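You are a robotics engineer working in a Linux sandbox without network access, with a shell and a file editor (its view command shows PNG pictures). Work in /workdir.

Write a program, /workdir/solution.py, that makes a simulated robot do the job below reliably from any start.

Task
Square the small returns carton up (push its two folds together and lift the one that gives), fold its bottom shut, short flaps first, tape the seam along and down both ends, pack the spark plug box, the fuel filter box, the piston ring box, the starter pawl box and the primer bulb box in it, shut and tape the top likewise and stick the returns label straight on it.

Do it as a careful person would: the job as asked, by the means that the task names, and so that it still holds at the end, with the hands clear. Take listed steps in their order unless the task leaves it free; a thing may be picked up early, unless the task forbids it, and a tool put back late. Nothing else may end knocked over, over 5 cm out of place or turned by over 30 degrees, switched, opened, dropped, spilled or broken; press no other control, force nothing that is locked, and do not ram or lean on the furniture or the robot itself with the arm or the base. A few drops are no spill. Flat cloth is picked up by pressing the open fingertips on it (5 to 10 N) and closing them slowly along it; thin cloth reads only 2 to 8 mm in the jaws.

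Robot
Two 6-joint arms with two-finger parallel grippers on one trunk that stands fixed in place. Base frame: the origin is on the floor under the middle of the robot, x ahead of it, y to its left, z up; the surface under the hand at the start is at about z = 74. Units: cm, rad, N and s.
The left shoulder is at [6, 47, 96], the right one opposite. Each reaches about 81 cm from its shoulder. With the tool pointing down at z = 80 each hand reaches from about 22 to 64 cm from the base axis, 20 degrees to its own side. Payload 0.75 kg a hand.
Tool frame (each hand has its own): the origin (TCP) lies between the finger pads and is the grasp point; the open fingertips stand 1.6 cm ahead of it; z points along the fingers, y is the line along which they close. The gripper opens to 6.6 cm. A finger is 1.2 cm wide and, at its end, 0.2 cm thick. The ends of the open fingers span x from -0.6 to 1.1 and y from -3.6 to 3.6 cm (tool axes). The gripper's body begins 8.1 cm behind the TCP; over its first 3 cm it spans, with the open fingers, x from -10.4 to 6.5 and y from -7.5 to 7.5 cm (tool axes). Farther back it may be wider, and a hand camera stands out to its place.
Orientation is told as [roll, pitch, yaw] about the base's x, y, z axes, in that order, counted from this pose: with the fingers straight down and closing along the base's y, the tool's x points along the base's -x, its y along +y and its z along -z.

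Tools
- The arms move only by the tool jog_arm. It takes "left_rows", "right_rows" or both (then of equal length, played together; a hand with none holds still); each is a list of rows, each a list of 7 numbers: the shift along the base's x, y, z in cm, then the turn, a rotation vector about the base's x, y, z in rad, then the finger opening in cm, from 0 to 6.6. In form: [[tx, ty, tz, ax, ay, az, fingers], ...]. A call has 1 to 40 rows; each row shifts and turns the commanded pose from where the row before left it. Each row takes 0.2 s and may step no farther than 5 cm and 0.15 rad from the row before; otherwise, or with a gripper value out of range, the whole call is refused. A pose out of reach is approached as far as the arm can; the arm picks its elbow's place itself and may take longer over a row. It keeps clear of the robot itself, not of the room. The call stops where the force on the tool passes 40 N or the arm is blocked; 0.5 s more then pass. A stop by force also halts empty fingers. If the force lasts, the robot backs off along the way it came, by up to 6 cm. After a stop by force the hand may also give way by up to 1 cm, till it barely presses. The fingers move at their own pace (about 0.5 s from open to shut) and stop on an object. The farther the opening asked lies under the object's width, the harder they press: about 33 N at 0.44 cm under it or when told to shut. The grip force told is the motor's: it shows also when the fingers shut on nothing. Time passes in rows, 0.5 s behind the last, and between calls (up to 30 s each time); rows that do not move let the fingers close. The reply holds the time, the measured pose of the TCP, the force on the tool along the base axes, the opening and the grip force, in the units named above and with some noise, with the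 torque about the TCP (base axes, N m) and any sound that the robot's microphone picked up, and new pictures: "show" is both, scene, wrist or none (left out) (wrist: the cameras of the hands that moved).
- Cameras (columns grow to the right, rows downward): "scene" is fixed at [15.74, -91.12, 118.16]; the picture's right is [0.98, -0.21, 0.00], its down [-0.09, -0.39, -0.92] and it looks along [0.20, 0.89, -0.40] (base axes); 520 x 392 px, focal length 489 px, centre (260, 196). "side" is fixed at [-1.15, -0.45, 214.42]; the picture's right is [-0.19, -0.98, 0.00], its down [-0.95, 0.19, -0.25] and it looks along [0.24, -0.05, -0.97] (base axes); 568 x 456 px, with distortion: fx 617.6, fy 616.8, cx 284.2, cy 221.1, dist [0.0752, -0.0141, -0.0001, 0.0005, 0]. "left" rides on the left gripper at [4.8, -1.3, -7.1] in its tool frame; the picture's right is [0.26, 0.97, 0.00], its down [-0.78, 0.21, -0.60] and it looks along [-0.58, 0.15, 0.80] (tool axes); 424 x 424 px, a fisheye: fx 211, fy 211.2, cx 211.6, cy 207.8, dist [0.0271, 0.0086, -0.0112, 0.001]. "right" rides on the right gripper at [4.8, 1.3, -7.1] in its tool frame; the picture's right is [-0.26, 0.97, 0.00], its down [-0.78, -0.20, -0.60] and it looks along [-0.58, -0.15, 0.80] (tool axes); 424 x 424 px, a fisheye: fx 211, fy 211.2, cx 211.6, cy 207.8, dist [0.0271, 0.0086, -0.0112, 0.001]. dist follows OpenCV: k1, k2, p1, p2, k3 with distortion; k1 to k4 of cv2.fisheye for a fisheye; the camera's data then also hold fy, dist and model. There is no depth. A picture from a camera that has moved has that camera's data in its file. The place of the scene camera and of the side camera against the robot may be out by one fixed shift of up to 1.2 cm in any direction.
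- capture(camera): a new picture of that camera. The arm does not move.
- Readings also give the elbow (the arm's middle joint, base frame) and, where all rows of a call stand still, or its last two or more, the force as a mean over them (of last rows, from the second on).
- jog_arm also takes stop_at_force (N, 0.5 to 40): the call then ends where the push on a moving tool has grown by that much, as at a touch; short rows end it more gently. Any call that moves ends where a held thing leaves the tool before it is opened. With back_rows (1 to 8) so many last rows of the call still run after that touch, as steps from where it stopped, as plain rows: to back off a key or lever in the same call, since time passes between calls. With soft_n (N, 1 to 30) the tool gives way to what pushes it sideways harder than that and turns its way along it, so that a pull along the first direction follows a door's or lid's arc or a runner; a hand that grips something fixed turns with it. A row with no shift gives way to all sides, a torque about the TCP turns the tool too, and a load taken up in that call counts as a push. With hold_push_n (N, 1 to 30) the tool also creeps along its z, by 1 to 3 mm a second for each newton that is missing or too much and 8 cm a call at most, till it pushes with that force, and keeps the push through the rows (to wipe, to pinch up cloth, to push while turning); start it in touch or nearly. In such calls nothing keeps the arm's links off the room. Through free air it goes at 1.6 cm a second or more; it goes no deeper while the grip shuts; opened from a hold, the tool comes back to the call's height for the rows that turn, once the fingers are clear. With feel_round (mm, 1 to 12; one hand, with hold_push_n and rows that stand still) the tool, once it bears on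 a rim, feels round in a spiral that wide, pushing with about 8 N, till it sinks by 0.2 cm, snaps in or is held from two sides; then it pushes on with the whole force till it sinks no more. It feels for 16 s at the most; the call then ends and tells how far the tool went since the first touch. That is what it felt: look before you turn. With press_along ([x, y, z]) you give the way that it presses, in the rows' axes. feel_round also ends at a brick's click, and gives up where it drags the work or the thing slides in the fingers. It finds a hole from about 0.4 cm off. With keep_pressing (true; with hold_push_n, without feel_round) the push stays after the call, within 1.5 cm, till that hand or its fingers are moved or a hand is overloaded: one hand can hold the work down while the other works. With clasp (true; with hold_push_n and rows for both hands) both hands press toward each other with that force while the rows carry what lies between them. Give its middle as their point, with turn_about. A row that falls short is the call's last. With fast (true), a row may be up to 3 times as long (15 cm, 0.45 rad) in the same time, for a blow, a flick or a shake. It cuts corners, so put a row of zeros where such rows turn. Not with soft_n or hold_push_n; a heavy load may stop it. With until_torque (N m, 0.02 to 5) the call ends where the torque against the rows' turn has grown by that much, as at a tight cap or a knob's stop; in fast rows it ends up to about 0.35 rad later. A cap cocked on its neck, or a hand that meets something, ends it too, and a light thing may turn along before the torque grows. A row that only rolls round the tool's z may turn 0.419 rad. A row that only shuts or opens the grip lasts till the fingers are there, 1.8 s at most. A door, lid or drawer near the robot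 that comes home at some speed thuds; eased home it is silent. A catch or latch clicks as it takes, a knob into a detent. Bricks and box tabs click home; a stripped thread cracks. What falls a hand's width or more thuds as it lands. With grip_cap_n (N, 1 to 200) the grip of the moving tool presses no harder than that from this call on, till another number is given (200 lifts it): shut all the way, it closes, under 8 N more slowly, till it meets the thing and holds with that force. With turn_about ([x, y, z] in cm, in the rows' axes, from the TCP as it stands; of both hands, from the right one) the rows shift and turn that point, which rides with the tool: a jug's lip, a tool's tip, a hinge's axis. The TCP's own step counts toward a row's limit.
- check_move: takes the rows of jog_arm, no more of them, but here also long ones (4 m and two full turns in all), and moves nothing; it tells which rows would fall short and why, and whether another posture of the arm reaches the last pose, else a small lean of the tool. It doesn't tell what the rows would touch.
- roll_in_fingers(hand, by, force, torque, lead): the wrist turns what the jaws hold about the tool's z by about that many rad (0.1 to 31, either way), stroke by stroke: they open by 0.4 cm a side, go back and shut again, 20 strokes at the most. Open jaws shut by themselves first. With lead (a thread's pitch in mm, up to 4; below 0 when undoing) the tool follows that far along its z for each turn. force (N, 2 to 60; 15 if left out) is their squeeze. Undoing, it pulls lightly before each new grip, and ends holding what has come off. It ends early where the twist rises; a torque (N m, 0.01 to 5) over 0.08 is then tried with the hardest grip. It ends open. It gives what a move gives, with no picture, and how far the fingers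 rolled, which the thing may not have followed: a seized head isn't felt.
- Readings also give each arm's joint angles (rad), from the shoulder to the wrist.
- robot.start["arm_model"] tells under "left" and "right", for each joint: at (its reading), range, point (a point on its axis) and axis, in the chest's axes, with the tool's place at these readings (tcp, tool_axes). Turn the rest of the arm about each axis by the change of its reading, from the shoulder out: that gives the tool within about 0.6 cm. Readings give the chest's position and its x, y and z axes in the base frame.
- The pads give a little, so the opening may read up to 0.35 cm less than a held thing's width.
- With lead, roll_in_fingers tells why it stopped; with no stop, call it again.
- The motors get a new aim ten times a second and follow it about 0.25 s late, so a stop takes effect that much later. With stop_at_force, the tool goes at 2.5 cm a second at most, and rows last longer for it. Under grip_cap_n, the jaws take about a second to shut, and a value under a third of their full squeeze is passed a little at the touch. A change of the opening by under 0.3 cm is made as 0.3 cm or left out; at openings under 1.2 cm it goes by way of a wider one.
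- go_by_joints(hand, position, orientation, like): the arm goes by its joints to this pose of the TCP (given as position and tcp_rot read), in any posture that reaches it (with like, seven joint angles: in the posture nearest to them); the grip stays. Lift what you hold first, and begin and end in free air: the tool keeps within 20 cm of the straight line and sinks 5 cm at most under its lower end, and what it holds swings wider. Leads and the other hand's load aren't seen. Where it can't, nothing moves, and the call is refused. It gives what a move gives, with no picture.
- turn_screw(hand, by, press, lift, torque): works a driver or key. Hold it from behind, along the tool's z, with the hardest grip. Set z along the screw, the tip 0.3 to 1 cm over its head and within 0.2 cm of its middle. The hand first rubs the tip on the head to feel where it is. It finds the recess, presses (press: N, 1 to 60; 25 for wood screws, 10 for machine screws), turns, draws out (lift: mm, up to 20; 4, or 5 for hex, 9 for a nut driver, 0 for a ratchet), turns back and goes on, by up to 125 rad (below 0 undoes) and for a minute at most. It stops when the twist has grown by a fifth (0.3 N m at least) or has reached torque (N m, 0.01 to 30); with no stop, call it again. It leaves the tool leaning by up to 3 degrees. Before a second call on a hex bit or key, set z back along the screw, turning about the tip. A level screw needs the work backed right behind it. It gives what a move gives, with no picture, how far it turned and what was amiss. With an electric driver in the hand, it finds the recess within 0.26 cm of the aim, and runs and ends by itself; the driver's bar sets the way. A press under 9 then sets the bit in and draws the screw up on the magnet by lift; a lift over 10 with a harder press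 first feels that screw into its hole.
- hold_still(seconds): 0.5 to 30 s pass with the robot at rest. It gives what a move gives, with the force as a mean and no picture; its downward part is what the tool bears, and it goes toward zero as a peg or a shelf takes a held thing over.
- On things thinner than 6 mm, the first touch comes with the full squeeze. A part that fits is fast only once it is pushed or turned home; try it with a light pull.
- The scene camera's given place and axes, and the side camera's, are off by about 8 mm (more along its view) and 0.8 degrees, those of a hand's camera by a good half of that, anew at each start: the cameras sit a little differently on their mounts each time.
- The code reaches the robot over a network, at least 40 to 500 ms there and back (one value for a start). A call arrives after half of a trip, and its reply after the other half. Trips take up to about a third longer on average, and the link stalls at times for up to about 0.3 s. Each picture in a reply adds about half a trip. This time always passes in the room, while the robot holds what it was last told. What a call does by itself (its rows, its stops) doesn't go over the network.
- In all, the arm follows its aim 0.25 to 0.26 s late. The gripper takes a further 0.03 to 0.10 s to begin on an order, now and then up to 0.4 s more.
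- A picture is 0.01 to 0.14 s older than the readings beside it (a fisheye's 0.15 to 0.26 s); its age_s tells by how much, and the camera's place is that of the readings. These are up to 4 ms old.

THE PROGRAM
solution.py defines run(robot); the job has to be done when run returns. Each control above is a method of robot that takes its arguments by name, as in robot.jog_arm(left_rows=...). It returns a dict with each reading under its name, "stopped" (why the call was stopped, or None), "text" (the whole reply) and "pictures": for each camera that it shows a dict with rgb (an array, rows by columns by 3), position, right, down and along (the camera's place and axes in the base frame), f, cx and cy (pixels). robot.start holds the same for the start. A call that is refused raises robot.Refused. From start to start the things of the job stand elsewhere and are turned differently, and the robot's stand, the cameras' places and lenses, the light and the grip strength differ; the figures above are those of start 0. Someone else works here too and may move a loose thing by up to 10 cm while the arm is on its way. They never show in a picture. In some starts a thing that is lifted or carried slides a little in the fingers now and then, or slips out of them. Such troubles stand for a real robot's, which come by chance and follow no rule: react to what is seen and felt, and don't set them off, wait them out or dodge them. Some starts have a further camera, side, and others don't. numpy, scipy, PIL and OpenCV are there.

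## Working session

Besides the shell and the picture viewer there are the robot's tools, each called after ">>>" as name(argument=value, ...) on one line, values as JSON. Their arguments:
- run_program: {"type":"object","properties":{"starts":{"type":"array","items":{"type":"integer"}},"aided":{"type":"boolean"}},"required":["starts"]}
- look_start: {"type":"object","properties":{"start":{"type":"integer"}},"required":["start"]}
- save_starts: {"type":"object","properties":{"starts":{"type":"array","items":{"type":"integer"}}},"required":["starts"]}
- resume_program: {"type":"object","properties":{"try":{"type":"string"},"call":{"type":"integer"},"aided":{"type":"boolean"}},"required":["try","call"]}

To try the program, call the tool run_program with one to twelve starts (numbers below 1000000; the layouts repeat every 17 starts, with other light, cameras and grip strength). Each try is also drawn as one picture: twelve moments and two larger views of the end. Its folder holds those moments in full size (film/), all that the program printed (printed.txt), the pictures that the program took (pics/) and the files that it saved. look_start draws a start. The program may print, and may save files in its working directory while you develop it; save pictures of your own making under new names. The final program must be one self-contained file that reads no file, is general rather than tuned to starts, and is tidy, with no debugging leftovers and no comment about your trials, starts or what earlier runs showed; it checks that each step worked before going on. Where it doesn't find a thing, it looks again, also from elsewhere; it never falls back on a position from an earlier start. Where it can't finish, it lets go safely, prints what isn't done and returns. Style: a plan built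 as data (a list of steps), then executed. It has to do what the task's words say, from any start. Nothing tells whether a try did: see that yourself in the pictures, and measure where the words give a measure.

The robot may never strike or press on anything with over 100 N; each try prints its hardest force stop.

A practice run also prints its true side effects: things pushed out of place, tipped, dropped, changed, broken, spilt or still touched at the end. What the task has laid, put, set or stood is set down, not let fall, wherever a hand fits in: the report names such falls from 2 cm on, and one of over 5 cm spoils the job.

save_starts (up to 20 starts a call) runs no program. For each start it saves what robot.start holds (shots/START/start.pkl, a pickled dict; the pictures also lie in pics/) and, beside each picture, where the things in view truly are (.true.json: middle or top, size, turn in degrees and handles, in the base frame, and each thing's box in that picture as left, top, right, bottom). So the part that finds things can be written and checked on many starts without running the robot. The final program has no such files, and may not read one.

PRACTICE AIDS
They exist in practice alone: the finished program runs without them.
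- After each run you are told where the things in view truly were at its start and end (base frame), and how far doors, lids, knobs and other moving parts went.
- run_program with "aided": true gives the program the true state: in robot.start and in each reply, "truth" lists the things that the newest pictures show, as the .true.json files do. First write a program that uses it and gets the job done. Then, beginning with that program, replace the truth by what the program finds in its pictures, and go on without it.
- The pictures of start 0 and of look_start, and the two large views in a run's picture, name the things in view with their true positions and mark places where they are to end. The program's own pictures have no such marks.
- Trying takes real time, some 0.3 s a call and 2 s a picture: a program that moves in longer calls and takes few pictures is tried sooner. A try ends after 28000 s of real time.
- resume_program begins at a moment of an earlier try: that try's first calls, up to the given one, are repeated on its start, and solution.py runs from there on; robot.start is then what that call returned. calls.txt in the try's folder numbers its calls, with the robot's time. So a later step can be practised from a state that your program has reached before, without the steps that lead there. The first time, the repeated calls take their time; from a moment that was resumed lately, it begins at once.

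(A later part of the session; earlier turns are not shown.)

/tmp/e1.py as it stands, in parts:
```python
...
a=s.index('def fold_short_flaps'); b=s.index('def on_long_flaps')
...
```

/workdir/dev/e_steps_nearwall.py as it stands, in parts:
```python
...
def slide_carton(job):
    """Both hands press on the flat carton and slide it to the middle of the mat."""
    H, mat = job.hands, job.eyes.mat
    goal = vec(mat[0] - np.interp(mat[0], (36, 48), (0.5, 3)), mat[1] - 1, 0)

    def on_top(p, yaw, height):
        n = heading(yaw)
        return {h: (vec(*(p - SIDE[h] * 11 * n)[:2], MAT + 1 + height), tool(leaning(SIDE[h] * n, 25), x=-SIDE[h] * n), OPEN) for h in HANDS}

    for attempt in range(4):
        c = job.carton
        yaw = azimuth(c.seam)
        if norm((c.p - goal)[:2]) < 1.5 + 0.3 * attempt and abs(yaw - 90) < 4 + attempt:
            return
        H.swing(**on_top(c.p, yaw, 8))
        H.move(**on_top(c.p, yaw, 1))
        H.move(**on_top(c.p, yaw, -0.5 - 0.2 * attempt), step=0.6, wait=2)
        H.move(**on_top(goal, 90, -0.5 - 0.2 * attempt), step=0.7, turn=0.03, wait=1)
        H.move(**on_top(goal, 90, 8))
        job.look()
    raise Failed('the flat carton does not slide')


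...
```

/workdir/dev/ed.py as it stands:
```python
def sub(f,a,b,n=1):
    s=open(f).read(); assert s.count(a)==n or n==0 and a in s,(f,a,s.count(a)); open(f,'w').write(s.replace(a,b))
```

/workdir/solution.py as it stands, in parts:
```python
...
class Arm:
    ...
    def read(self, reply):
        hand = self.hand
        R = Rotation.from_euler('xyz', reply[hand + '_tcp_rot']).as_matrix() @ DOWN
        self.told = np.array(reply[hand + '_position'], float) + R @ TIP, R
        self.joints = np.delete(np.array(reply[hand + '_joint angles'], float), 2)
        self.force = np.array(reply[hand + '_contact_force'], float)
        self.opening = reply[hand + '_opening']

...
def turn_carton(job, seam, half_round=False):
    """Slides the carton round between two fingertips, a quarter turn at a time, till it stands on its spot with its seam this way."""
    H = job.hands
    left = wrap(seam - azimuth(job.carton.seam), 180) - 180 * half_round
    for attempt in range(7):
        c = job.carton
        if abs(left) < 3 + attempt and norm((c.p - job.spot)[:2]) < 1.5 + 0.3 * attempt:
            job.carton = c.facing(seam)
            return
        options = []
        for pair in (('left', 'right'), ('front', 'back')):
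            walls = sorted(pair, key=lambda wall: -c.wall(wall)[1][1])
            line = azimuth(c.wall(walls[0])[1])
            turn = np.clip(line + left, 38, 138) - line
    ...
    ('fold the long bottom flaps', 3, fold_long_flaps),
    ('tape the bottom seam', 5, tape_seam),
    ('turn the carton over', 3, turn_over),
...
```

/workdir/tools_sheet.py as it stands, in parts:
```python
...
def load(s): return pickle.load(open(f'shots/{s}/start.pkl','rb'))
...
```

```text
truly, at the start (base frame, cm): small returns carton middle [41.8, 5.5, 74.4], turned -70.0 degrees; spark plug box middle [37.8, 33.6, 75.3], turned 152.0 degrees; small returns carton inside top [37.6, 4.0, 82.0], turned -70.0 degrees; fuel filter box middle [48.3, 31.3, 75.7], turned 54.0 degrees; piston ring box middle [34.4, -22.8, 75.1], turned 41.0 degrees; starter pawl box middle [36.2, -46.4, 75.2], turned -115.0 degrees; primer bulb box middle [46.8, -27.2, 75.6], turned -101.0 degrees; returns label middle [58.9, 33.6, 81.5], turned -73.0 degrees; small returns carton back bottom flap middle [38.6, -11.6, 75.3], turned to 0.0 degrees (shut 90.0, open 0.0); small returns carton back wall middle [46.9, -8.6, 75.3], turned to 178.0 degrees (shut 90.0, open 0.0); small returns carton front bottom flap middle [33.5, 2.5, 74.4], turned to 0.0 degrees (shut 90.0, open 0.0); small returns carton back top flap middle [55.3, -5.6, 75.3], turned to 0.0 degrees (shut 90.0, open 0.0); small returns carton left wall middle [40.6, 8.8, 75.0], turned to 2.0 degrees (shut 90.0, open 0.0); small returns carton left top flap middle [48.6, 11.7, 75.0], turned to 0.0 degrees (shut 90.0, open 0.0); small returns carton left bottom flap middle [32.6, 5.9, 75.0], turned to 0.0 degrees (shut 90.0, open 0.0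); small returns carton front top flap middle [50.2, 8.5, 74.4], turned to 0.0 degrees (shut 90.0, open 0.0)
truly, at the end (base frame, cm): small returns carton middle [48.3, 6.9, 79.4], turned -58.0 degrees; spark plug box middle [45.0, 3.5, 75.8], turned 31.0 degrees; small returns carton inside top [41.8, 2.9, 75.0], turned -58.0 degrees; fuel filter box middle [42.3, 7.6, 76.6], turned 32.0 degrees; piston ring box middle [35.2, 5.7, 75.9], turned -57.0 degrees; starter pawl box middle [42.0, -4.5, 76.1], turned -148.0 degrees; primer bulb box middle [37.5, 0.2, 76.1], turned 122.0 degrees; returns label middle [39.2, 0.8, 84.7], turned -147.0 degrees; small returns carton left top flap middle [38.2, 9.0, 84.1], turned to 90.1 degrees (shut 90.0, open 0.0); small returns carton back top flap middle [38.8, 0.4, 84.5], turned to 90.3 degrees (shut 90.0, open 0.0); small returns carton left wall middle [36.1, 12.1, 79.4], turned to 87.7 degrees (shut 90.0, open 0.0); small returns carton right top flap middle [45.7, -3.7, 84.0], turned to 92.1 degrees (shut 90.0, open 0.0); small returns carton front top flap middle [45.1, 4.9, 84.5], turned to 90.2 degrees (shut 90.0, open 0.0); small returns carton back wall middle [35.5, -1.6, 79.4], turned to 92.3 degrees (shut 90.0, open 0.0); small returns carton right wall middle [47.8, -6.9, 79.4], turned to 87.7 degrees (shut 90.0, open 0.0); small returns carton left bottom flap middle [38.2, 9.0, 74.7], turned to 89.7 degrees (shut 90.0, open 0.0)
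truly, parts that move: small returns carton back bottom flap turns from 90 (shut) to 0 (open) degrees: 0 at the start, -1.5 to 90.4 on the way, 90 at the end; small returns carton back wall turns from 90 (shut) to 0 (open) degrees: 178 at the start, 45.8 to 178 on the way, 92.3 at the end; small returns carton front bottom flap turns from 90 (shut) to 0 (open) degrees: 0 at the start, -1.4 to 90.5 on the way, 90 at the end; small returns carton back top flap turns from 90 (shut) to 0 (open) degrees: 0 at the start, -55 to 90.4 on the way, 90.3 at the end; small returns carton left wall turns from 90 (shut) to 0 (open) degrees: 2 at the start, 2 to 134.2 on the way, 87.7 at the end; small returns carton left top flap turns from 90 (shut) to 0 (open) degrees: 0 at the start, 0 to 148.4 on the way, 90.1 at the end; small returns carton left bottom flap turns from 90 (shut) to 0 (open) degrees: 0 at the start, 0 to 153.4 on the way, 89.7 at the end; small returns carton front top flap turns from 90 (shut) to 0 (open) degrees: 0 at the start, -46.4 to 90.4 on the way, 90.2 at the end
The carton is packed, taped and labelled.

start 97: the program ran to its end; ended at 1552 s after 783 calls; force stops 1, the hardest at 46 N; side effects: none; picture: runs/072_start97/film.png
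truly, at the start (base frame, cm): small returns carton middle [46.9, 3.4, 74.4], turned -99.0 degrees; spark plug box middle [33.7, 37.6, 75.3], turned 95.0 degrees; small returns carton inside top [42.5, 4.1, 82.0], turned -99.0 degrees; fuel filter box middle [43.1, 39.8, 75.7], turned 118.0 degrees; piston ring box middle [33.6, -28.5, 75.0], turned -3.0 degrees; starter pawl box middle [36.0, -36.9, 75.2], turned -170.0 degrees; primer bulb box middle [35.7, -45.6, 75.6], turned 133.0 degrees; returns label middle [62.3, 34.2, 81.5], turned -98.0 degrees; small returns carton back bottom flap middle [35.7, -10.0, 75.3], turned to 0.0 degrees (shut 90.0, open 0.0); small returns carton left bottom flap middle [39.0, 8.2, 75.0], turned to 0.0 degrees (shut 90.0, open 0.0); small returns carton back wall middle [44.4, -11.4, 75.3], turned to 178.0 degrees (shut 90.0, open 0.0); small returns carton front bottom flap middle [38.1, 4.8, 74.4], turned to 0.0 degrees (shut 90.0, open 0.0); small returns carton left wall middle [47.4, 6.8, 75.0], turned to 2.0 degrees (shut 90.0, open 0.0); small returns carton back top flap middle [53.2, -12.9, 75.3], turned to 0.0 degrees (shut 90.0, open 0.0); small returns carton left top flap middle [55.8, 5.5, 75.0], turned to 0.0 degrees (shut 90.0, open 0.0); small returns carton front top flap middle [55.6, 1.9, 74.4], turned to 0.0 degrees (shut 90.0, open 0.0)
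truly, at the end (base frame, cm): small returns carton middle [49.0, 6.8, 79.4], turned -59.0 degrees; small returns carton inside top [42.4, 2.8, 75.0], turned -59.0 degrees; fuel filter box middle [43.4, 6.9, 76.5], turned -146.0 degrees; piston ring box middle [35.4, 5.5, 75.9], turned -58.0 degrees; starter pawl box middle [42.1, -4.3, 76.1], turned -147.0 degrees; primer bulb box middle [38.1, 0.2, 76.1], turned 31.0 degrees; returns label middle [39.4, 1.0, 84.7], turned -148.0 degrees; small returns carton left top flap middle [38.8, 8.9, 83.9], turned to 93.2 degrees (shut 90.0, open 0.0); small returns carton back top flap middle [39.4, 0.3, 84.5], turned to 90.4 degrees (shut 90.0, open 0.0); small returns carton left wall middle [36.7, 12.1, 79.4], turned to 87.8 degrees (shut 90.0, open 0.0); small returns carton right top flap middle [46.3, -3.8, 84.0], turned to 92.3 degrees (shut 90.0, open 0.0); small returns carton back wall middle [36.2, -1.7, 79.4], turned to 92.2 degrees (shut 90.0, open 0.0); small returns carton front top flap middle [45.7, 4.8, 84.5], turned to 90.3 degrees (shut 90.0, open 0.0); small returns carton right wall middle [48.4, -7.0, 79.4], turned to 87.8 degrees (shut 90.0, open 0.0); small returns carton left bottom flap middle [38.8, 8.9, 74.7], turned to 89.7 degrees (shut 90.0, open 0.0); small returns carton back bottom flap middle [39.4, 0.3, 74.4], turned to 90.0 degrees (shut 90.0, open 0.0)
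truly, parts that move: small returns carton back bottom flap turns from 90 (shut) to 0 (open) degrees: 0 at the start, -1.5 to 90.4 on the way, 90 at the end; small returns carton left bottom flap turns from 90 (shut) to 0 (open) degrees: 0 at the start, 0 to 148.2 on the way, 89.7 at the end; small returns carton back wall turns from 90 (shut) to 0 (open) degrees: 178 at the start, 45.2 to 178 on the way, 92.2 at the end; small returns carton front bottom flap turns from 90 (shut) to 0 (open) degrees: 0 at the start, -1.4 to 90.4 on the way, 90 at the end; small returns carton left wall turns from 90 (shut) to 0 (open) degrees: 2 at the start, 2 to 134.8 on the way, 87.8 at the end; small returns carton back top flap turns from 90 (shut) to 0 (open) degrees: 0 at the start, -47.5 to 90.4 on the way, 90.4 at the end; small returns carton left top flap turns from 90 (shut) to 0 (open) degrees: 0 at the start, 0 to 153.5 on the way, 93.2 at the end; small returns carton front top flap turns from 90 (shut) to 0 (open) degrees: 0 at the start, -47.5 to 90.5 on the way, 90.3 at the end
Trying to tape the top seam: stopped in row 2 (right hand): the force on the tool passed its limit at 46 N (the readings are from after the stop); the commanded pose is now the measured one.
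The carton is packed, taped and labelled.

start 98: the program ran to its end; ended at 1375 s after 709 calls; force stops 0; side effects: none; picture: runs/072_start98/film.png
truly, at the start (base frame, cm): small returns carton middle [44.2, 4.6, 74.4], turned -74.0 degrees; spark plug box middle [33.6, 31.4, 75.3], turned 58.0 degrees; small returns carton inside top [39.9, 3.4, 82.0], turned -74.0 degrees; fuel filter box middle [47.8, 33.1, 75.7], turned 40.0 degrees; piston ring box middle [34.9, -24.6, 75.0], turned 81.0 degrees; starter pawl box middle [35.5, -43.7, 75.2], turned -138.0 degrees; primer bulb box middle [37.3, -32.5, 75.6], turned 146.0 degrees; returns label middle [61.8, 31.7, 81.5], turned -59.0 degrees; small returns carton back bottom flap middle [39.7, -12.2, 75.3], turned to 0.0 degrees (shut 90.0, open 0.0); small returns carton left wall middle [43.3, 8.0, 75.0], turned to 2.0 degrees (shut 90.0, open 0.0); small returns carton right bottom flap middle [41.0, -15.5, 74.6], turned to -0.0 degrees (shut 90.0, open 0.0); small returns carton left top flap middle [51.4, 10.3, 75.0], turned to 0.0 degrees (shut 90.0, open 0.0); small returns carton left bottom flap middle [35.1, 5.7, 75.0], turned to 0.0 degrees (shut 90.0, open 0.0); small returns carton back wall middle [48.3, -9.8, 75.3], turned to 178.0 degrees (shut 90.0, open 0.0); small returns carton front bottom flap middle [35.7, 2.2, 74.4], turned to 0.0 degrees (shut 90.0, open 0.0); small returns carton front top flap middle [52.8, 7.0, 74.4], turned to 0.0 degrees (shut 90.0, open 0.0)
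truly, at the end (base frame, cm): small returns carton middle [48.5, 7.1, 79.4], turned -55.0 degrees; spark plug box middle [45.5, 2.9, 75.8], turned -145.0 degrees; small returns carton inside top [42.2, 2.7, 75.0], turned -55.0 degrees; fuel filter box middle [43.1, 7.0, 76.5], turned 37.0 degrees; piston ring box middle [35.3, 5.0, 75.9], turned -143.0 degrees; starter pawl box middle [42.5, -4.8, 76.1], turned -144.0 degrees; primer bulb box middle [38.2, -0.4, 76.1], turned -55.0 degrees; returns label middle [39.8, 0.8, 84.7], turned -146.0 degrees; small returns carton left top flap middle [38.2, 8.6, 84.0], turned to 91.8 degrees (shut 90.0, open 0.0); small returns carton back top flap middle [39.3, 0.0, 84.5], turned to 90.3 degrees (shut 90.0, open 0.0); small returns carton left wall middle [35.9, 11.7, 79.4], turned to 87.7 degrees (shut 90.0, open 0.0); small returns carton right top flap middle [46.4, -3.6, 84.1], turned to 90.0 degrees (shut 90.0, open 0.0); small returns carton back wall middle [36.2, -2.1, 79.4], turned to 92.3 degrees (shut 90.0, open 0.0); small returns carton front top flap middle [45.3, 5.0, 84.5], turned to 90.2 degrees (shut 90.0, open 0.0); small returns carton right wall middle [48.7, -6.7, 79.4], turned to 87.7 degrees (shut 90.0, open 0.0); small returns carton left bottom flap middle [38.2, 8.6, 74.7], turned to 89.7 degrees (shut 90.0, open 0.0)
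truly, parts that move: small returns carton back bottom flap turns from 90 (shut) to 0 (open) degrees: 0 at the start, -1.5 to 90.4 on the way, 90 at the end; small returns carton left wall turns from 90 (shut) to 0 (open) degrees: 2 at the start, 2 to 134.1 on the way, 87.7 at the end; small returns carton right bottom flap turns from 90 (shut) to 0 (open) degrees: -0 at the start, -0 to 152.9 on the way, 89.7 at the end; small returns carton left top flap turns from 90 (shut) to 0 (open) degrees: 0 at the start, 0 to 151.8 on the way, 91.8 at the end; small returns carton left bottom flap turns from 90 (shut) to 0 (open) degrees: 0 at the start, 0 to 148.9 on the way, 89.7 at the end; small returns carton back wall turns from 90 (shut) to 0 (open) degrees: 178 at the start, 45.9 to 178 on the way, 92.3 at the end; small returns carton front bottom flap turns from 90 (shut) to 0 (open) degrees: 0 at the start, -1.4 to 90.4 on the way, 90 at the end; small returns carton front top flap turns from 90 (shut) to 0 (open) degrees: 0 at the start, -49.1 to 90.4 on the way, 90.2 at the end
The carton is packed, taped and labelled.

start 99: the program ran to its end; ended at 1417 s after 713 calls; force stops 0; side effects: none; picture: runs/072_start99/film.png
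truly, at the start (base frame, cm): small returns carton middle [39.2, 8.9, 74.4], turned -92.0 degrees; spark plug box middle [35.2, 41.1, 75.3], turned 30.0 degrees; small returns carton inside top [34.8, 9.1, 82.0], turned -92.0 degrees; fuel filter box middle [45.0, 34.6, 75.7], turned 51.0 degrees; piston ring box middle [34.9, -24.2, 75.0], turned -24.0 degrees; starter pawl box middle [32.8, -31.9, 75.2], turned 12.0 degrees; primer bulb box middle [52.5, -24.2, 75.6], turned -77.0 degrees; returns label middle [61.4, 34.3, 81.5], turned -68.0 degrees; small returns carton left wall middle [39.3, 12.4, 75.0], turned to 2.0 degrees (shut 90.0, open 0.0); small returns carton left bottom flap middle [30.9, 12.7, 75.0], turned to 0.0 degrees (shut 90.0, open 0.0); small returns carton left top flap middle [47.8, 12.2, 75.0], turned to 0.0 degrees (shut 90.0, open 0.0); small returns carton front bottom flap middle [30.4, 9.2, 74.4], turned to 0.0 degrees (shut 90.0, open 0.0); small returns carton front top flap middle [48.1, 8.7, 74.4], turned to 0.0 degrees (shut 90.0, open 0.0); small returns carton back bottom flap middle [29.9, -5.8, 75.3], turned to 0.0 degrees (shut 90.0, open 0.0); small returns carton back wall middle [38.8, -6.1, 75.3], turned to 178.0 degrees (shut 90.0, open 0.0); small returns carton back top flap middle [47.7, -6.3, 75.3], turned to 0.0 degrees (shut 90.0, open 0.0)
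truly, at the end (base frame, cm): small returns carton middle [48.5, 7.3, 79.4], turned -58.0 degrees; spark plug box middle [45.0, 2.9, 75.8], turned -150.0 degrees; small returns carton inside top [42.0, 3.2, 75.0], turned -58.0 degrees; fuel filter box middle [43.6, 7.3, 76.5], turned -146.0 degrees; primer bulb box middle [37.7, 0.2, 76.1], turned 123.0 degrees; returns label middle [39.6, 1.4, 84.7], turned -147.0 degrees; small returns carton left top flap middle [38.3, 9.3, 84.0], turned to 92.2 degrees (shut 90.0, open 0.0); small returns carton back top flap middle [39.0, 0.6, 84.5], turned to 90.3 degrees (shut 90.0, open 0.0); small returns carton left wall middle [36.2, 12.4, 79.4], turned to 87.5 degrees (shut 90.0, open 0.0); small returns carton right top flap middle [45.9, -3.4, 84.1], turned to 90.5 degrees (shut 90.0, open 0.0); small returns carton front top flap middle [45.2, 5.3, 84.5], turned to 90.3 degrees (shut 90.0, open 0.0); small returns carton back wall middle [35.8, -1.4, 79.4], turned to 92.5 degrees (shut 90.0, open 0.0); small returns carton right wall middle [48.0, -6.5, 79.4], turned to 87.5 degrees (shut 90.0, open 0.0); small returns carton left bottom flap middle [38.3, 9.3, 74.7], turned to 89.7 degrees (shut 90.0, open 0.0); small returns carton back bottom flap middle [39.0, 0.6, 74.4], turned to 90.0 degrees (shut 90.0, open 0.0); small returns carton front bottom flap middle [45.2, 5.3, 74.4], turned to 90.0 degrees (shut 90.0, open 0.0)
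truly, parts that move: small returns carton left wall turns from 90 (shut) to 0 (open) degrees: 2 at the start, 2 to 131.9 on the way, 87.5 at the end; small returns carton left bottom flap turns from 90 (shut) to 0 (open) degrees: 0 at the start, 0 to 152.8 on the way, 89.7 at the end; small returns carton left top flap turns from 90 (shut) to 0 (open) degrees: 0 at the start, 0 to 152.5 on the way, 92.2 at the end; small returns carton front bottom flap turns from 90 (shut) to 0 (open) degrees: 0 at the start, -1.4 to 90.4 on the way, 90 at the end; small returns carton front top flap turns from 90 (shut) to 0 (open) degrees: 0 at the start, -48.3 to 90.4 on the way, 90.3 at the end; small returns carton back bottom flap turns from 90 (shut) to 0 (open) degrees: 0 at the start, -1.5 to 90.4 on the way, 90 at the end; small returns carton back wall turns from 90 (shut) to 0 (open) degrees: 178 at the start, 48.1 to 178 on the way, 92.5 at the end; small returns carton back top flap turns from 90 (shut) to 0 (open) degrees: 0 at the start, -50.3 to 90.4 on the way, 90.3 at the end
The carton is packed, taped and labelled.
```

```bash
cd /workdir && cp solution.py sol_072.py && head -c 600 runs/072_start94/calls.txt; ls runs/072_start94/pics | wc -l; cat mont.py | head -40; cat runs/072_start94/pics/$(ls runs/072_start94/pics | grep json | sed -n 100p)
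```

```text
1 2.7 s jog_arm
2 3.0 s capture
3 3.5 s capture
4 9.6 s jog_arm
5 10.0 s capture
6 10.5 s capture
7 14.7 s jog_arm
8 15.1 s capture
9 15.6 s capture
10 19.4 s jog_arm
11 20.9 s go_by_joints
12 22.5 s go_by_joints
13 26.3 s jog_arm
14 26.7 s capture
15 27.2 s capture
16 36.4 s jog_arm
17 41.0 s jog_arm
18 41.4 s capture
19 41.9 s capture
20 47.5 s jog_arm
21 47.8 s capture
22 48.3 s capture
23 50.2 s jog_arm
24 51.7 s go_by_joints
25 53.1 s go_by_joints
26 57.0 s jog_arm
27 57.4 s capture
28 57.9 s capture
29 60.0 s jog_arm
30 60.3 s capture
31 60.8 s capture
32 78.2 s jog_arm
33 78.6 s capture676
import sys,cv2,numpy as np,glob,os
# usage: mont.py run scale cols item...   item = name[:x0,y0,x1,y1]; name like 006_scene or glob; -> view/a.png
run,sc,cols=sys.argv[1],float(sys.argv[2]),int(sys.argv[3])
d=glob.glob(f"/workdir/runs/{int(run.split(chr(95))[0]):03d}_"+("start"+run.split(chr(95))[1] if chr(95) in run else "*"))[0]
ims=[]
for it in sys.argv[4:]:
    crop=None;sl=None
    if ':' in it: it,c=it.split(':'); crop=list(map(int,c.split(',')))
    if '@' in it: it,sl=it.split('@')
    fs=sorted(glob.glob(it+'.png' if it.startswith('/') else f'{d}/{it}.png' if '/' in it else f'{d}/pics/{it}.png'))
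    if sl: fs=eval('fs['+sl.replace('~',':')+']'); fs=[fs] if isinstance(fs,str) else fs
    if not fs: print('missing',it)
    for f in fs:
        im=cv2.imread(f)
        if crop: im=im[crop[1]:crop[3],crop[0]:crop[2]]
        im=cv2.resize(im,None,fx=sc,fy=sc,interpolation=cv2.INTER_CUBIC if sc>1 else cv2.INTER_AREA)
        cv2.putText(im,f.split('/')[-1][:-4],(3,14),0,0.5,(0,255,255),1)
        ims.append(im)
H=max(i.shape[0] for i in ims);W=max(i.shape[1] for i in ims)
rows=(len(ims)+cols-1)//cols
M=np.zeros((H*rows,W*min(cols,len(ims)),3),np.uint8)
for k,i in enumerate(ims): M[k//cols*H:k//cols*H+i.shape[0],k%cols*W:k%cols*W+i.shape[1]]=i
cv2.imwrite('/workdir/view/a.png',M); print(M.shape)
{"position": [48.86, -22.24, 106.02], "right": [-0.3748, 0.667, 0.6439], "down": [-0.288, -0.744, 0.6029], "along": [0.8812, 0.0406, 0.471], "f": 211.0, "cx": 211.6, "cy": 207.8, "fy": 211.2, "dist": [0.0271, 0.0086, -0.0112, 0.001], "model": "fisheye", "age_s": 0.227}
```

View /workdir/runs/072_start94/film.png

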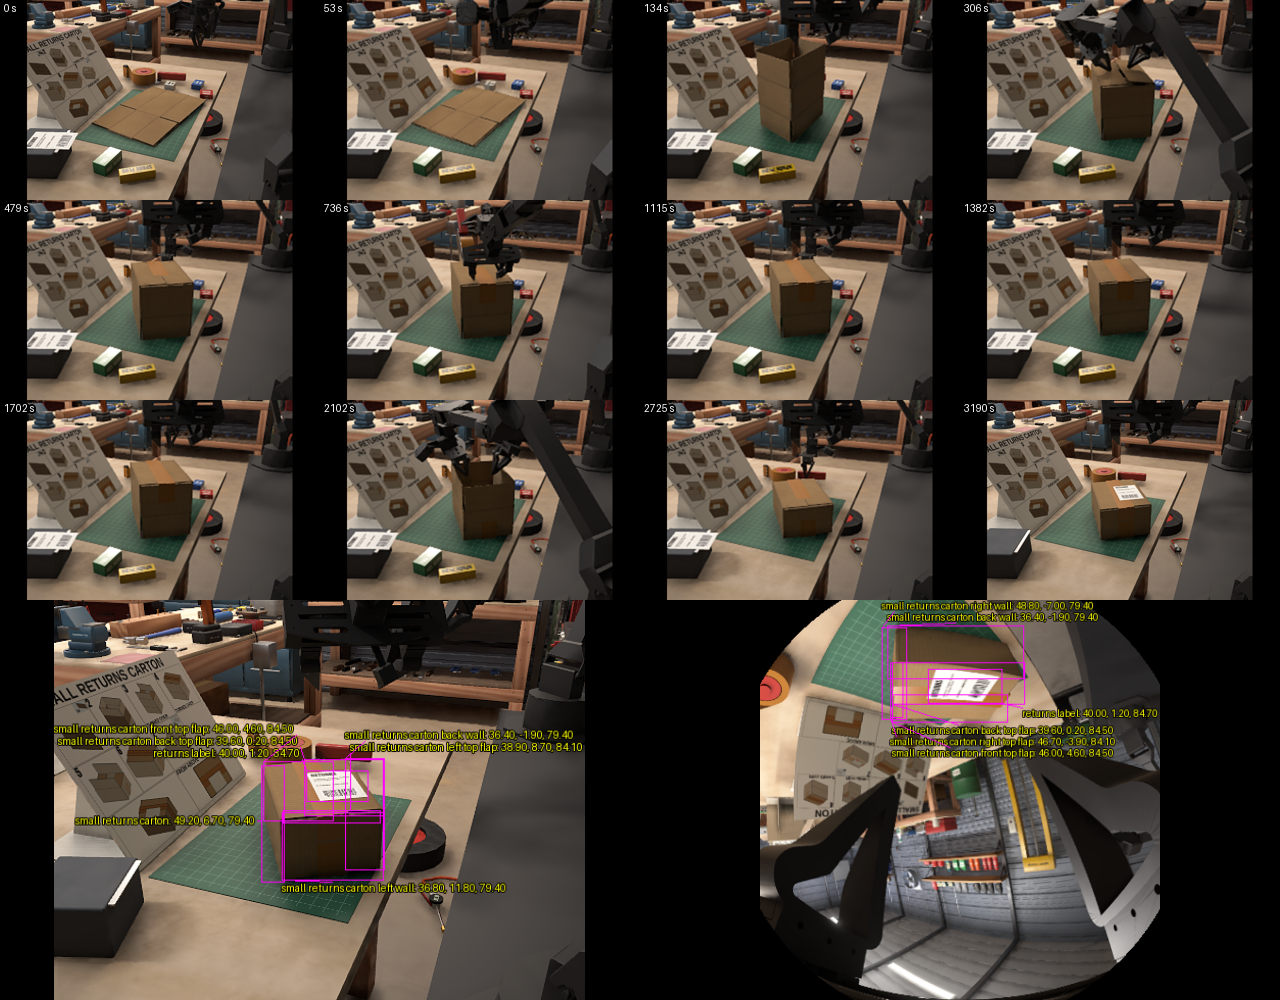

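```bash
cd /workdir && cat > dev/checks.py <<'E'
import glob,json,sys,numpy as np,cv2,os
def checks(d):
    out=[]
    for f in sorted(glob.glob(d+'/pics/*_right.json'),key=lambda f:int(os.path.basename(f).split('_')[0])):
        j=json.load(open(f)); p=np.array(j['position']); a=np.array(j['along'])
        n=int(os.path.basename(f).split('_')[0])
        if a[2]<-0.85 and a[1]>0.05 and abs(a[0])<0.15 and -32<p[1]<-15 and p[2]>100 and os.path.exists(d+'/pics/%03d_left.png'%(n-1)): out.append((n,p.round(1),a.round(2)))
    return out
if __name__=='__main__':
    for c in checks(glob.glob('/workdir/runs/'+sys.argv[1])[0]): print(c)
E
python dev/checks.py '072_start94'; python dev/checks.py '072_start93'; grep -n "def tape_contrast" -A22 src/d2_fit.py; grep -n "def shades" -A10 src/*.py
```

```text
285:def tape_contrast(view, point, along, out):
286-    """How much the middle of a face of the carton differs in shade from the card on both sides of it, as it does under tape."""
287-    pixels = view.project(point + vec(-0.9, 0.9, -1.5, 1.5, -3.5, 3.5, -4, 4)[:, None, None] * np.cross(out, along) + vec(-0.4, 0, 0.4)[:, None] * along)
288-    if unit(view.p - point) @ out < 0.2 or sample(view.clear, pixels).min() < 0.9:
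289-        return 0.0
290-    middle, sides = np.median(np.stack(shades(sample(view.tone, pixels)), -1).reshape(2, -1, 3), axis=1)
291-    return norm((middle - sides) * vec(0.5, 1.5, 1))
292-
293-
src/d1_camera.py:18:def shades(tone):
src/d1_camera.py-19-    """From the logarithms of red, green and blue: how light a colour is, how red against green, and how yellow against blue."""
src/d1_camera.py-20-    r, g, b = np.moveaxis(tone, -1, 0)
src/d1_camera.py-21-    return (r + g + b) / 3, r - g, g - b
src/d1_camera.py-22-
src/d1_camera.py-23-
src/d1_camera.py-24-class View:
src/d1_camera.py-25-    """A picture of a hand's fisheye camera, and where that camera truly was."""
src/d1_camera.py-26-
src/d1_camera.py-27-    def __init__(self, arm, other, picture):
src/d1_camera.py-28-        self.arm, self.other = copy.copy(arm), copy.copy(other)
```

```bash
cd /workdir && python - <<'E'
import glob,json,os,numpy as np
d='runs/072_start93'
for f in sorted(glob.glob(d+'/pics/*_right.json'),key=lambda f:int(os.path.basename(f).split('_')[0]))[14:40]:
    j=json.load(open(f)); print(os.path.basename(f), np.round(j['position']), np.round(j['along'],2))
E
sed -n 1,60p src/d1_camera.py; cat dev/v9.py
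```

```text
086_right.json [ 23. -25. 109.] [ 0.58  0.79 -0.19]
100_right.json [ 23. -25. 109.] [ 0.59  0.79 -0.2 ]
114_right.json [ 23. -25. 109.] [ 0.58  0.79 -0.19]
126_right.json [ 24. -25. 108.] [ 0.57  0.79 -0.2 ]
137_right.json [ 23. -25. 108.] [ 0.58  0.79 -0.2 ]
139_right.json [ 23. -25. 108.] [ 0.58  0.79 -0.2 ]
141_right.json [ 23. -25. 108.] [ 0.58  0.79 -0.2 ]
145_right.json [ 54. -33.  98.] [-0.58  0.19 -0.79]
151_right.json [ 54. -32.  90.] [-0.59  0.19 -0.78]
167_right.json [ 46. -20. 112.] [0.85 0.17 0.49]
184_right.json [ 41. -14. 109.] [0.83 0.23 0.51]
196_right.json [ 46. -20. 112.] [0.87 0.17 0.47]
204_right.json [ 54. -33.  98.] [-0.61  0.19 -0.77]
210_right.json [ 24. -25. 109.] [ 0.59  0.79 -0.19]
212_right.json [ 24. -25. 109.] [ 0.58  0.79 -0.19]
215_right.json [ 48. -30. 109.] [-0.04  0.99 -0.16]
226_right.json [ 23. -25. 109.] [ 0.58  0.79 -0.2 ]
237_right.json [ 24. -25. 108.] [ 0.58  0.79 -0.2 ]
242_right.json [ 54. -33.  98.] [-0.59  0.2  -0.78]
247_right.json [ 53. -32.  90.] [-0.59  0.2  -0.78]
264_right.json [ 48. -19. 112.] [0.84 0.24 0.48]
281_right.json [ 42. -14. 110.] [0.81 0.3  0.5 ]
293_right.json [ 48. -20. 112.] [0.86 0.24 0.45]
304_right.json [ 53. -33.  99.] [-0.59  0.19 -0.79]
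309_right.json [ 23. -25. 109.] [ 0.57  0.8  -0.2 ]
311_right.json [ 23. -25. 109.] [ 0.57  0.8  -0.2 ]
# ---------------------------------------------------------------- the hands' cameras

MAT_HALF, MAT_GRID = vec(16, 21), 2.0


def sample(image, pixels):
    """The image's values at these pixels (column, row); zero outside it."""
    flat = np.clip(pixels.reshape(-1, 2), -9, 999).astype(np.float32)
    rows = np.vstack([flat, np.zeros((1024 - len(flat) % 1024, 2), np.float32)]).reshape(-1, 1024, 2)
    values = cv2.remap(image, rows, None, cv2.INTER_LINEAR).reshape(-1, *image.shape[2:])
    return values[:len(flat)].reshape(pixels.shape[:-1] + image.shape[2:])


def ramp(value, zero, one):
    return np.clip((value - zero) / (one - zero), 0, 1)


def shades(tone):
    """From the logarithms of red, green and blue: how light a colour is, how red against green, and how yellow against blue."""
    r, g, b = np.moveaxis(tone, -1, 0)
    return (r + g + b) / 3, r - g, g - b


class View:
    """A picture of a hand's fisheye camera, and where that camera truly was."""

    def __init__(self, arm, other, picture):
        self.arm, self.other = copy.copy(arm), copy.copy(other)
        rgb = cv2.GaussianBlur(picture['rgb'].astype(np.float32), (0, 0), 0.6) + 10
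        self.tone = np.log(rgb)
        self.slopes = [cv2.Sobel(rgb, -1, *order, scale=1 / 8) for order in ((1, 0), (0, 1))]
        self.focal, self.centre, self.dist = vec(picture['f'], picture['fy']), vec(picture['cx'], picture['cy']), np.array(picture['dist'])
        p, R = arm.told
        axes = Rotation.from_matrix(np.column_stack([picture['right'], picture['down'], picture['along']])).as_matrix()
        self.seat = R.T @ (picture['position'] - p), R.T @ axes
        self.place()
        self.mask()

    def place(self):
        (p, R), mount = self.arm.pose, self.arm.mount
        self.p, self.R = p + R @ (self.seat[0] + mount[3:]), R @ turned(mount[:3]) @ self.seat[1]

    def stretch(self, angle):
        k, square = self.dist, angle * angle
        return 1 + square * (k[0] + square * (k[1] + square * (k[2] + square * k[3])))

    def project(self, points):
        q = (points - self.p) @ self.R
        aside = np.hypot(q[..., 0], q[..., 1]) + 1e-9
        angle = np.minimum(np.arctan2(aside, q[..., 2]), 1.5)
        return q[..., :2] * (angle * self.stretch(angle) / aside)[..., None] * self.focal + self.centre

    def rays(self, pixels):
        m = (pixels - self.centre) / self.focal
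        radius = angle = np.linalg.norm(m, axis=-1, keepdims=True) + 1e-9
        for _ in range(4):
            angle = radius / self.stretch(angle)
        return np.concatenate([m / radius * np.sin(angle), np.cos(angle)], -1) @ self.R.T

    def on_level(self, pixels, z):
# the last left views of each 059 run, cropped on the carton
exec(open('/workdir/dev/vload.py').read())
def unpack(v):
    if isinstance(v, tuple) and v and isinstance(v[0], str) and v[0] == "@T": return v
    if isinstance(v, tuple) and len(v) == 3 and isinstance(v[0], str) and v[0] == '@':
        o = object.__new__(globals()[v[1]]); o.__dict__.update({k: unpack(x) for k, x in v[2].items()}); return o
    if isinstance(v, dict): return {k: unpack(x) for k, x in v.items()}
    if isinstance(v, list): return [unpack(x) for x in v]
    return v
class Run:
    def __init__(s, run, start):
        s.d = '/workdir/runs/%03d_start%d' % (run, start); V, s.looks, s.shift = pickle.load(open(s.d + '/views.pkl', 'rb')); s.V = V
        s.files = {}
        fs = sorted(glob.glob(s.d + '/pics/*_left.png') + glob.glob(s.d + '/pics/*_right.png'))
        sums = {int(cv2.imread(f).sum()): f for f in fs}
        for n, v in V.items(): s.files[n] = sums.get(v['sum'])
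    def view(s, n):
        v = s.V[n]; arms = unpack(v['arms']); h = v['hand']
        return View(arms[h], arms[HANDS[h == 'left']], {**v['picture'], 'rgb': cv2.imread(s.files[n])[..., ::-1]})
    def of(s, step): return [n for n, v in s.V.items() if v['step'] == step]
def strip(v, c, part, k=9, half=5):
    """rectified picture of the top (part 0) or an end wall (+1 near / -1 far), seam running left-right"""
    t = np.arange(-half * k, half * k)[:, None, None] / k
    if part == 0: s = np.arange(-12 * k, 12 * k)[None, :, None] / k; P = c.top + s * c.seam + t * c.across
    else:
        h = np.arange(-1 * k, 8 * k)[None, :, None] / k; m, out, along, _ = [w for w in (c.wall('left'), c.wall('right')) if w[1] @ c.seam * part > 0][0]
        P = m + out * BOARD + (RIM - h) * EZ + t * along * np.sign(along @ c.across)
    im = np.exp(sample(v.tone, v.project(P))) - 10
    im = im * (150 / np.median(im[..., 0]))
    return np.uint8(np.clip(im, 0, 255))[..., ::-1]
def carton_looks(r, step): return [l for l in r.looks if l['kind'] == 'carton' and l['step'] == step]
```

```bash
cd /workdir && python - <<'E'
import sys; sys.path.insert(0,'dev')
from ed import sub
sub('dev/checks.py',"a[2]<-0.85 and a[1]>0.05 and abs(a[0])<0.15 and -32<p[1]<-15 and p[2]>100","a[1]>0.93 and abs(a[0])<0.2 and p[1]<-22 and n>100")
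E
python dev/checks.py '072_start94' | cut -c1-60; python dev/checks.py '072_start93' | cut -c1-60; python mont.py 072_94 1.2 3 '318_left:60,60,400,424' '319_right:40,100,380,424' 2>&1 | tail -1
```

```text
(207, array([ 50.6, -30.2, 110.6]), array([ 0.07,  0.99, -0.
(281, array([ 50.7, -31.1, 110.8]), array([ 0.05,  1.  , -0.
(388, array([ 50.8, -30.7, 110.2]), array([ 0.06,  0.99, -0.
(455, array([ 50.9, -30.4, 109.9]), array([ 0.07,  0.99, -0.
(527, array([ 51.4, -31.5, 110.4]), array([ 0.06,  0.99, -0.
(605, array([ 51.9, -32. , 110.6]), array([ 0.05,  1.  , -0.
(688, array([ 49.9, -30.7, 110.3]), array([ 0.06,  0.99, -0.
(761, array([ 50.6, -30.8, 110.2]), array([ 0.06,  0.99, -0.
(838, array([ 51.2, -31.3, 109.8]), array([ 0.07,  0.99, -0.
(912, array([ 51.6, -31.6, 109.8]), array([ 0.06,  1.  , -0.
(984, array([ 52. , -31.7, 110.2]), array([ 0.06,  0.99, -0.
(1252, array([ 50.5, -31.4, 102.5]), array([ 0.08,  0.99, -0
(1319, array([ 50.8, -31.7, 102.5]), array([ 0.09,  0.99, -0
(1426, array([ 50.8, -30.1, 102.8]), array([ 0.08,  0.99, -0
(1498, array([ 50.8, -31.4, 102.7]), array([ 0.08,  0.99, -0
(1512, array([ 50.9, -31.5, 102.6]), array([ 0.08,  0.99, -0
(215, array([ 47.8, -29.8, 109.3]), array([-0.04,  0.99, -0.
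(314, array([ 49.2, -30. , 109.1]), array([-0.04,  0.99, -0.
(597, array([ 48.7, -29.8, 101.7]), array([-0.04,  0.99, -0.
(704, array([ 49. , -30.5, 101.8]), array([-0.04,  0.99, -0.
ValueError: max() iterable argument is empty
```

```bash
cd /workdir && python mont.py 072_94 1.5 4 '387_left:80,150,330,400' '388_right:90,150,340,400' '454_left:80,150,330,400' '455_right:90,150,340,400' '983_left:80,150,330,400' '984_right:90,150,340,400' '1511_left:80,150,330,400' '1512_right:90,150,340,400'
```

```text
(750, 1500, 3)
```

View /workdir/view/a.png

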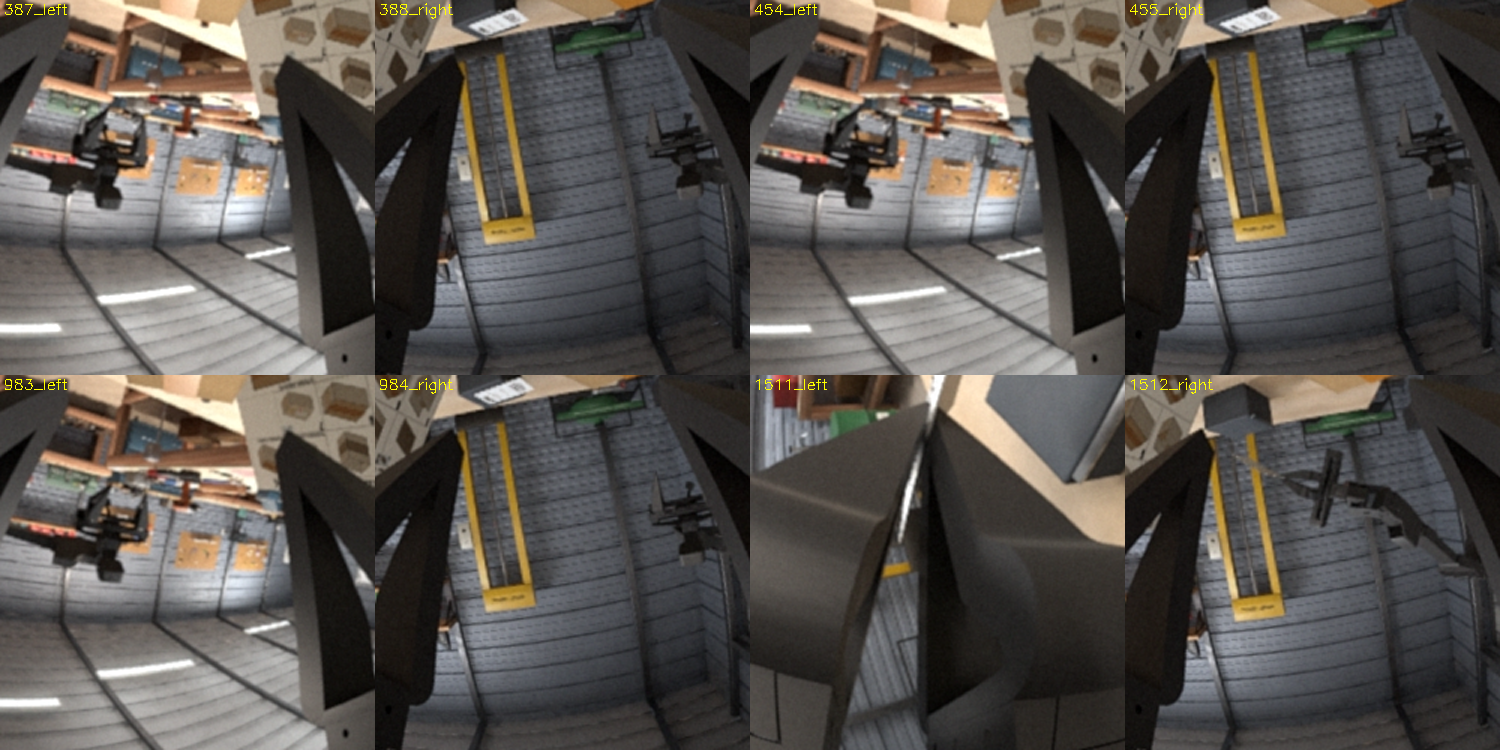

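```bash
cd /workdir && python mont.py 072_94 1.9 4 '387_left:110,0,305,170' '388_right:120,0,315,170' '454_left:110,0,305,170' '455_right:120,0,315,170' '526_left:110,0,305,170' '527_right:120,0,315,170' '983_left:110,0,305,170' '984_right:120,0,315,170' '1425_left:110,0,305,170' '1426_right:120,0,315,170' '1497_left:110,0,305,170' '1498_right:120,0,315,170'
```

```text
(969, 1480, 3)
```

View /workdir/view/a.png

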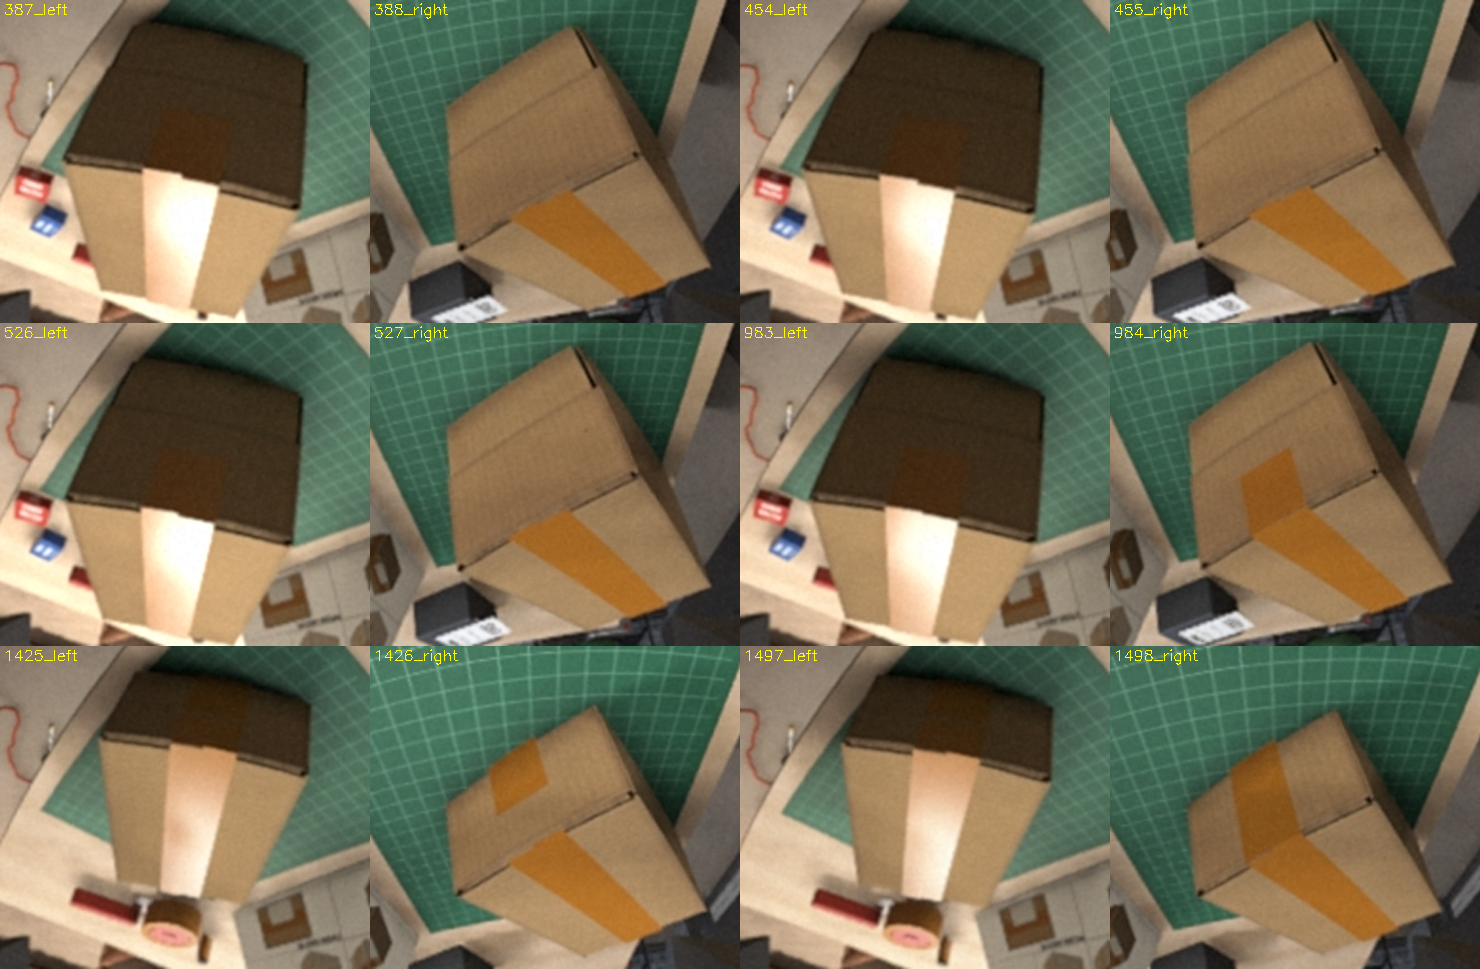

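```bash
cd /workdir && cat mk.sh && ./mk.sh none 0 0 && sed -i "s/('tape the bottom seam', 5,/('tape the bottom seam', 1,/; s/for attempt in range(7):\$/for attempt in range(7):/" solution.py && python - <<'E'
s=open('/workdir/solution.py').read()
a="    for attempt in range(7):\n        far, near"
assert a in s
open('/workdir/solution.py','w').write(s.replace(a,"    for attempt in range(4):\n        far, near"))
E
grep -n "'tape the bottom seam'" solution.py | head -3
```

```text
#!/bin/bash
# ./mk.sh STOP [TRACE] [TRUE_GUN] [extra files]: the practice build
stop=$1; trace=${2:-0}; gun=${3:-0}; shift 3
cat src/[a-f]*.py "$@" dev/aid.py > solution.py
echo "STOP, TRACE, TRUE_GUN = '$stop', $trace, $gun" >> solution.py
2217:    ('tape the bottom seam', 1, tape_seam),
```

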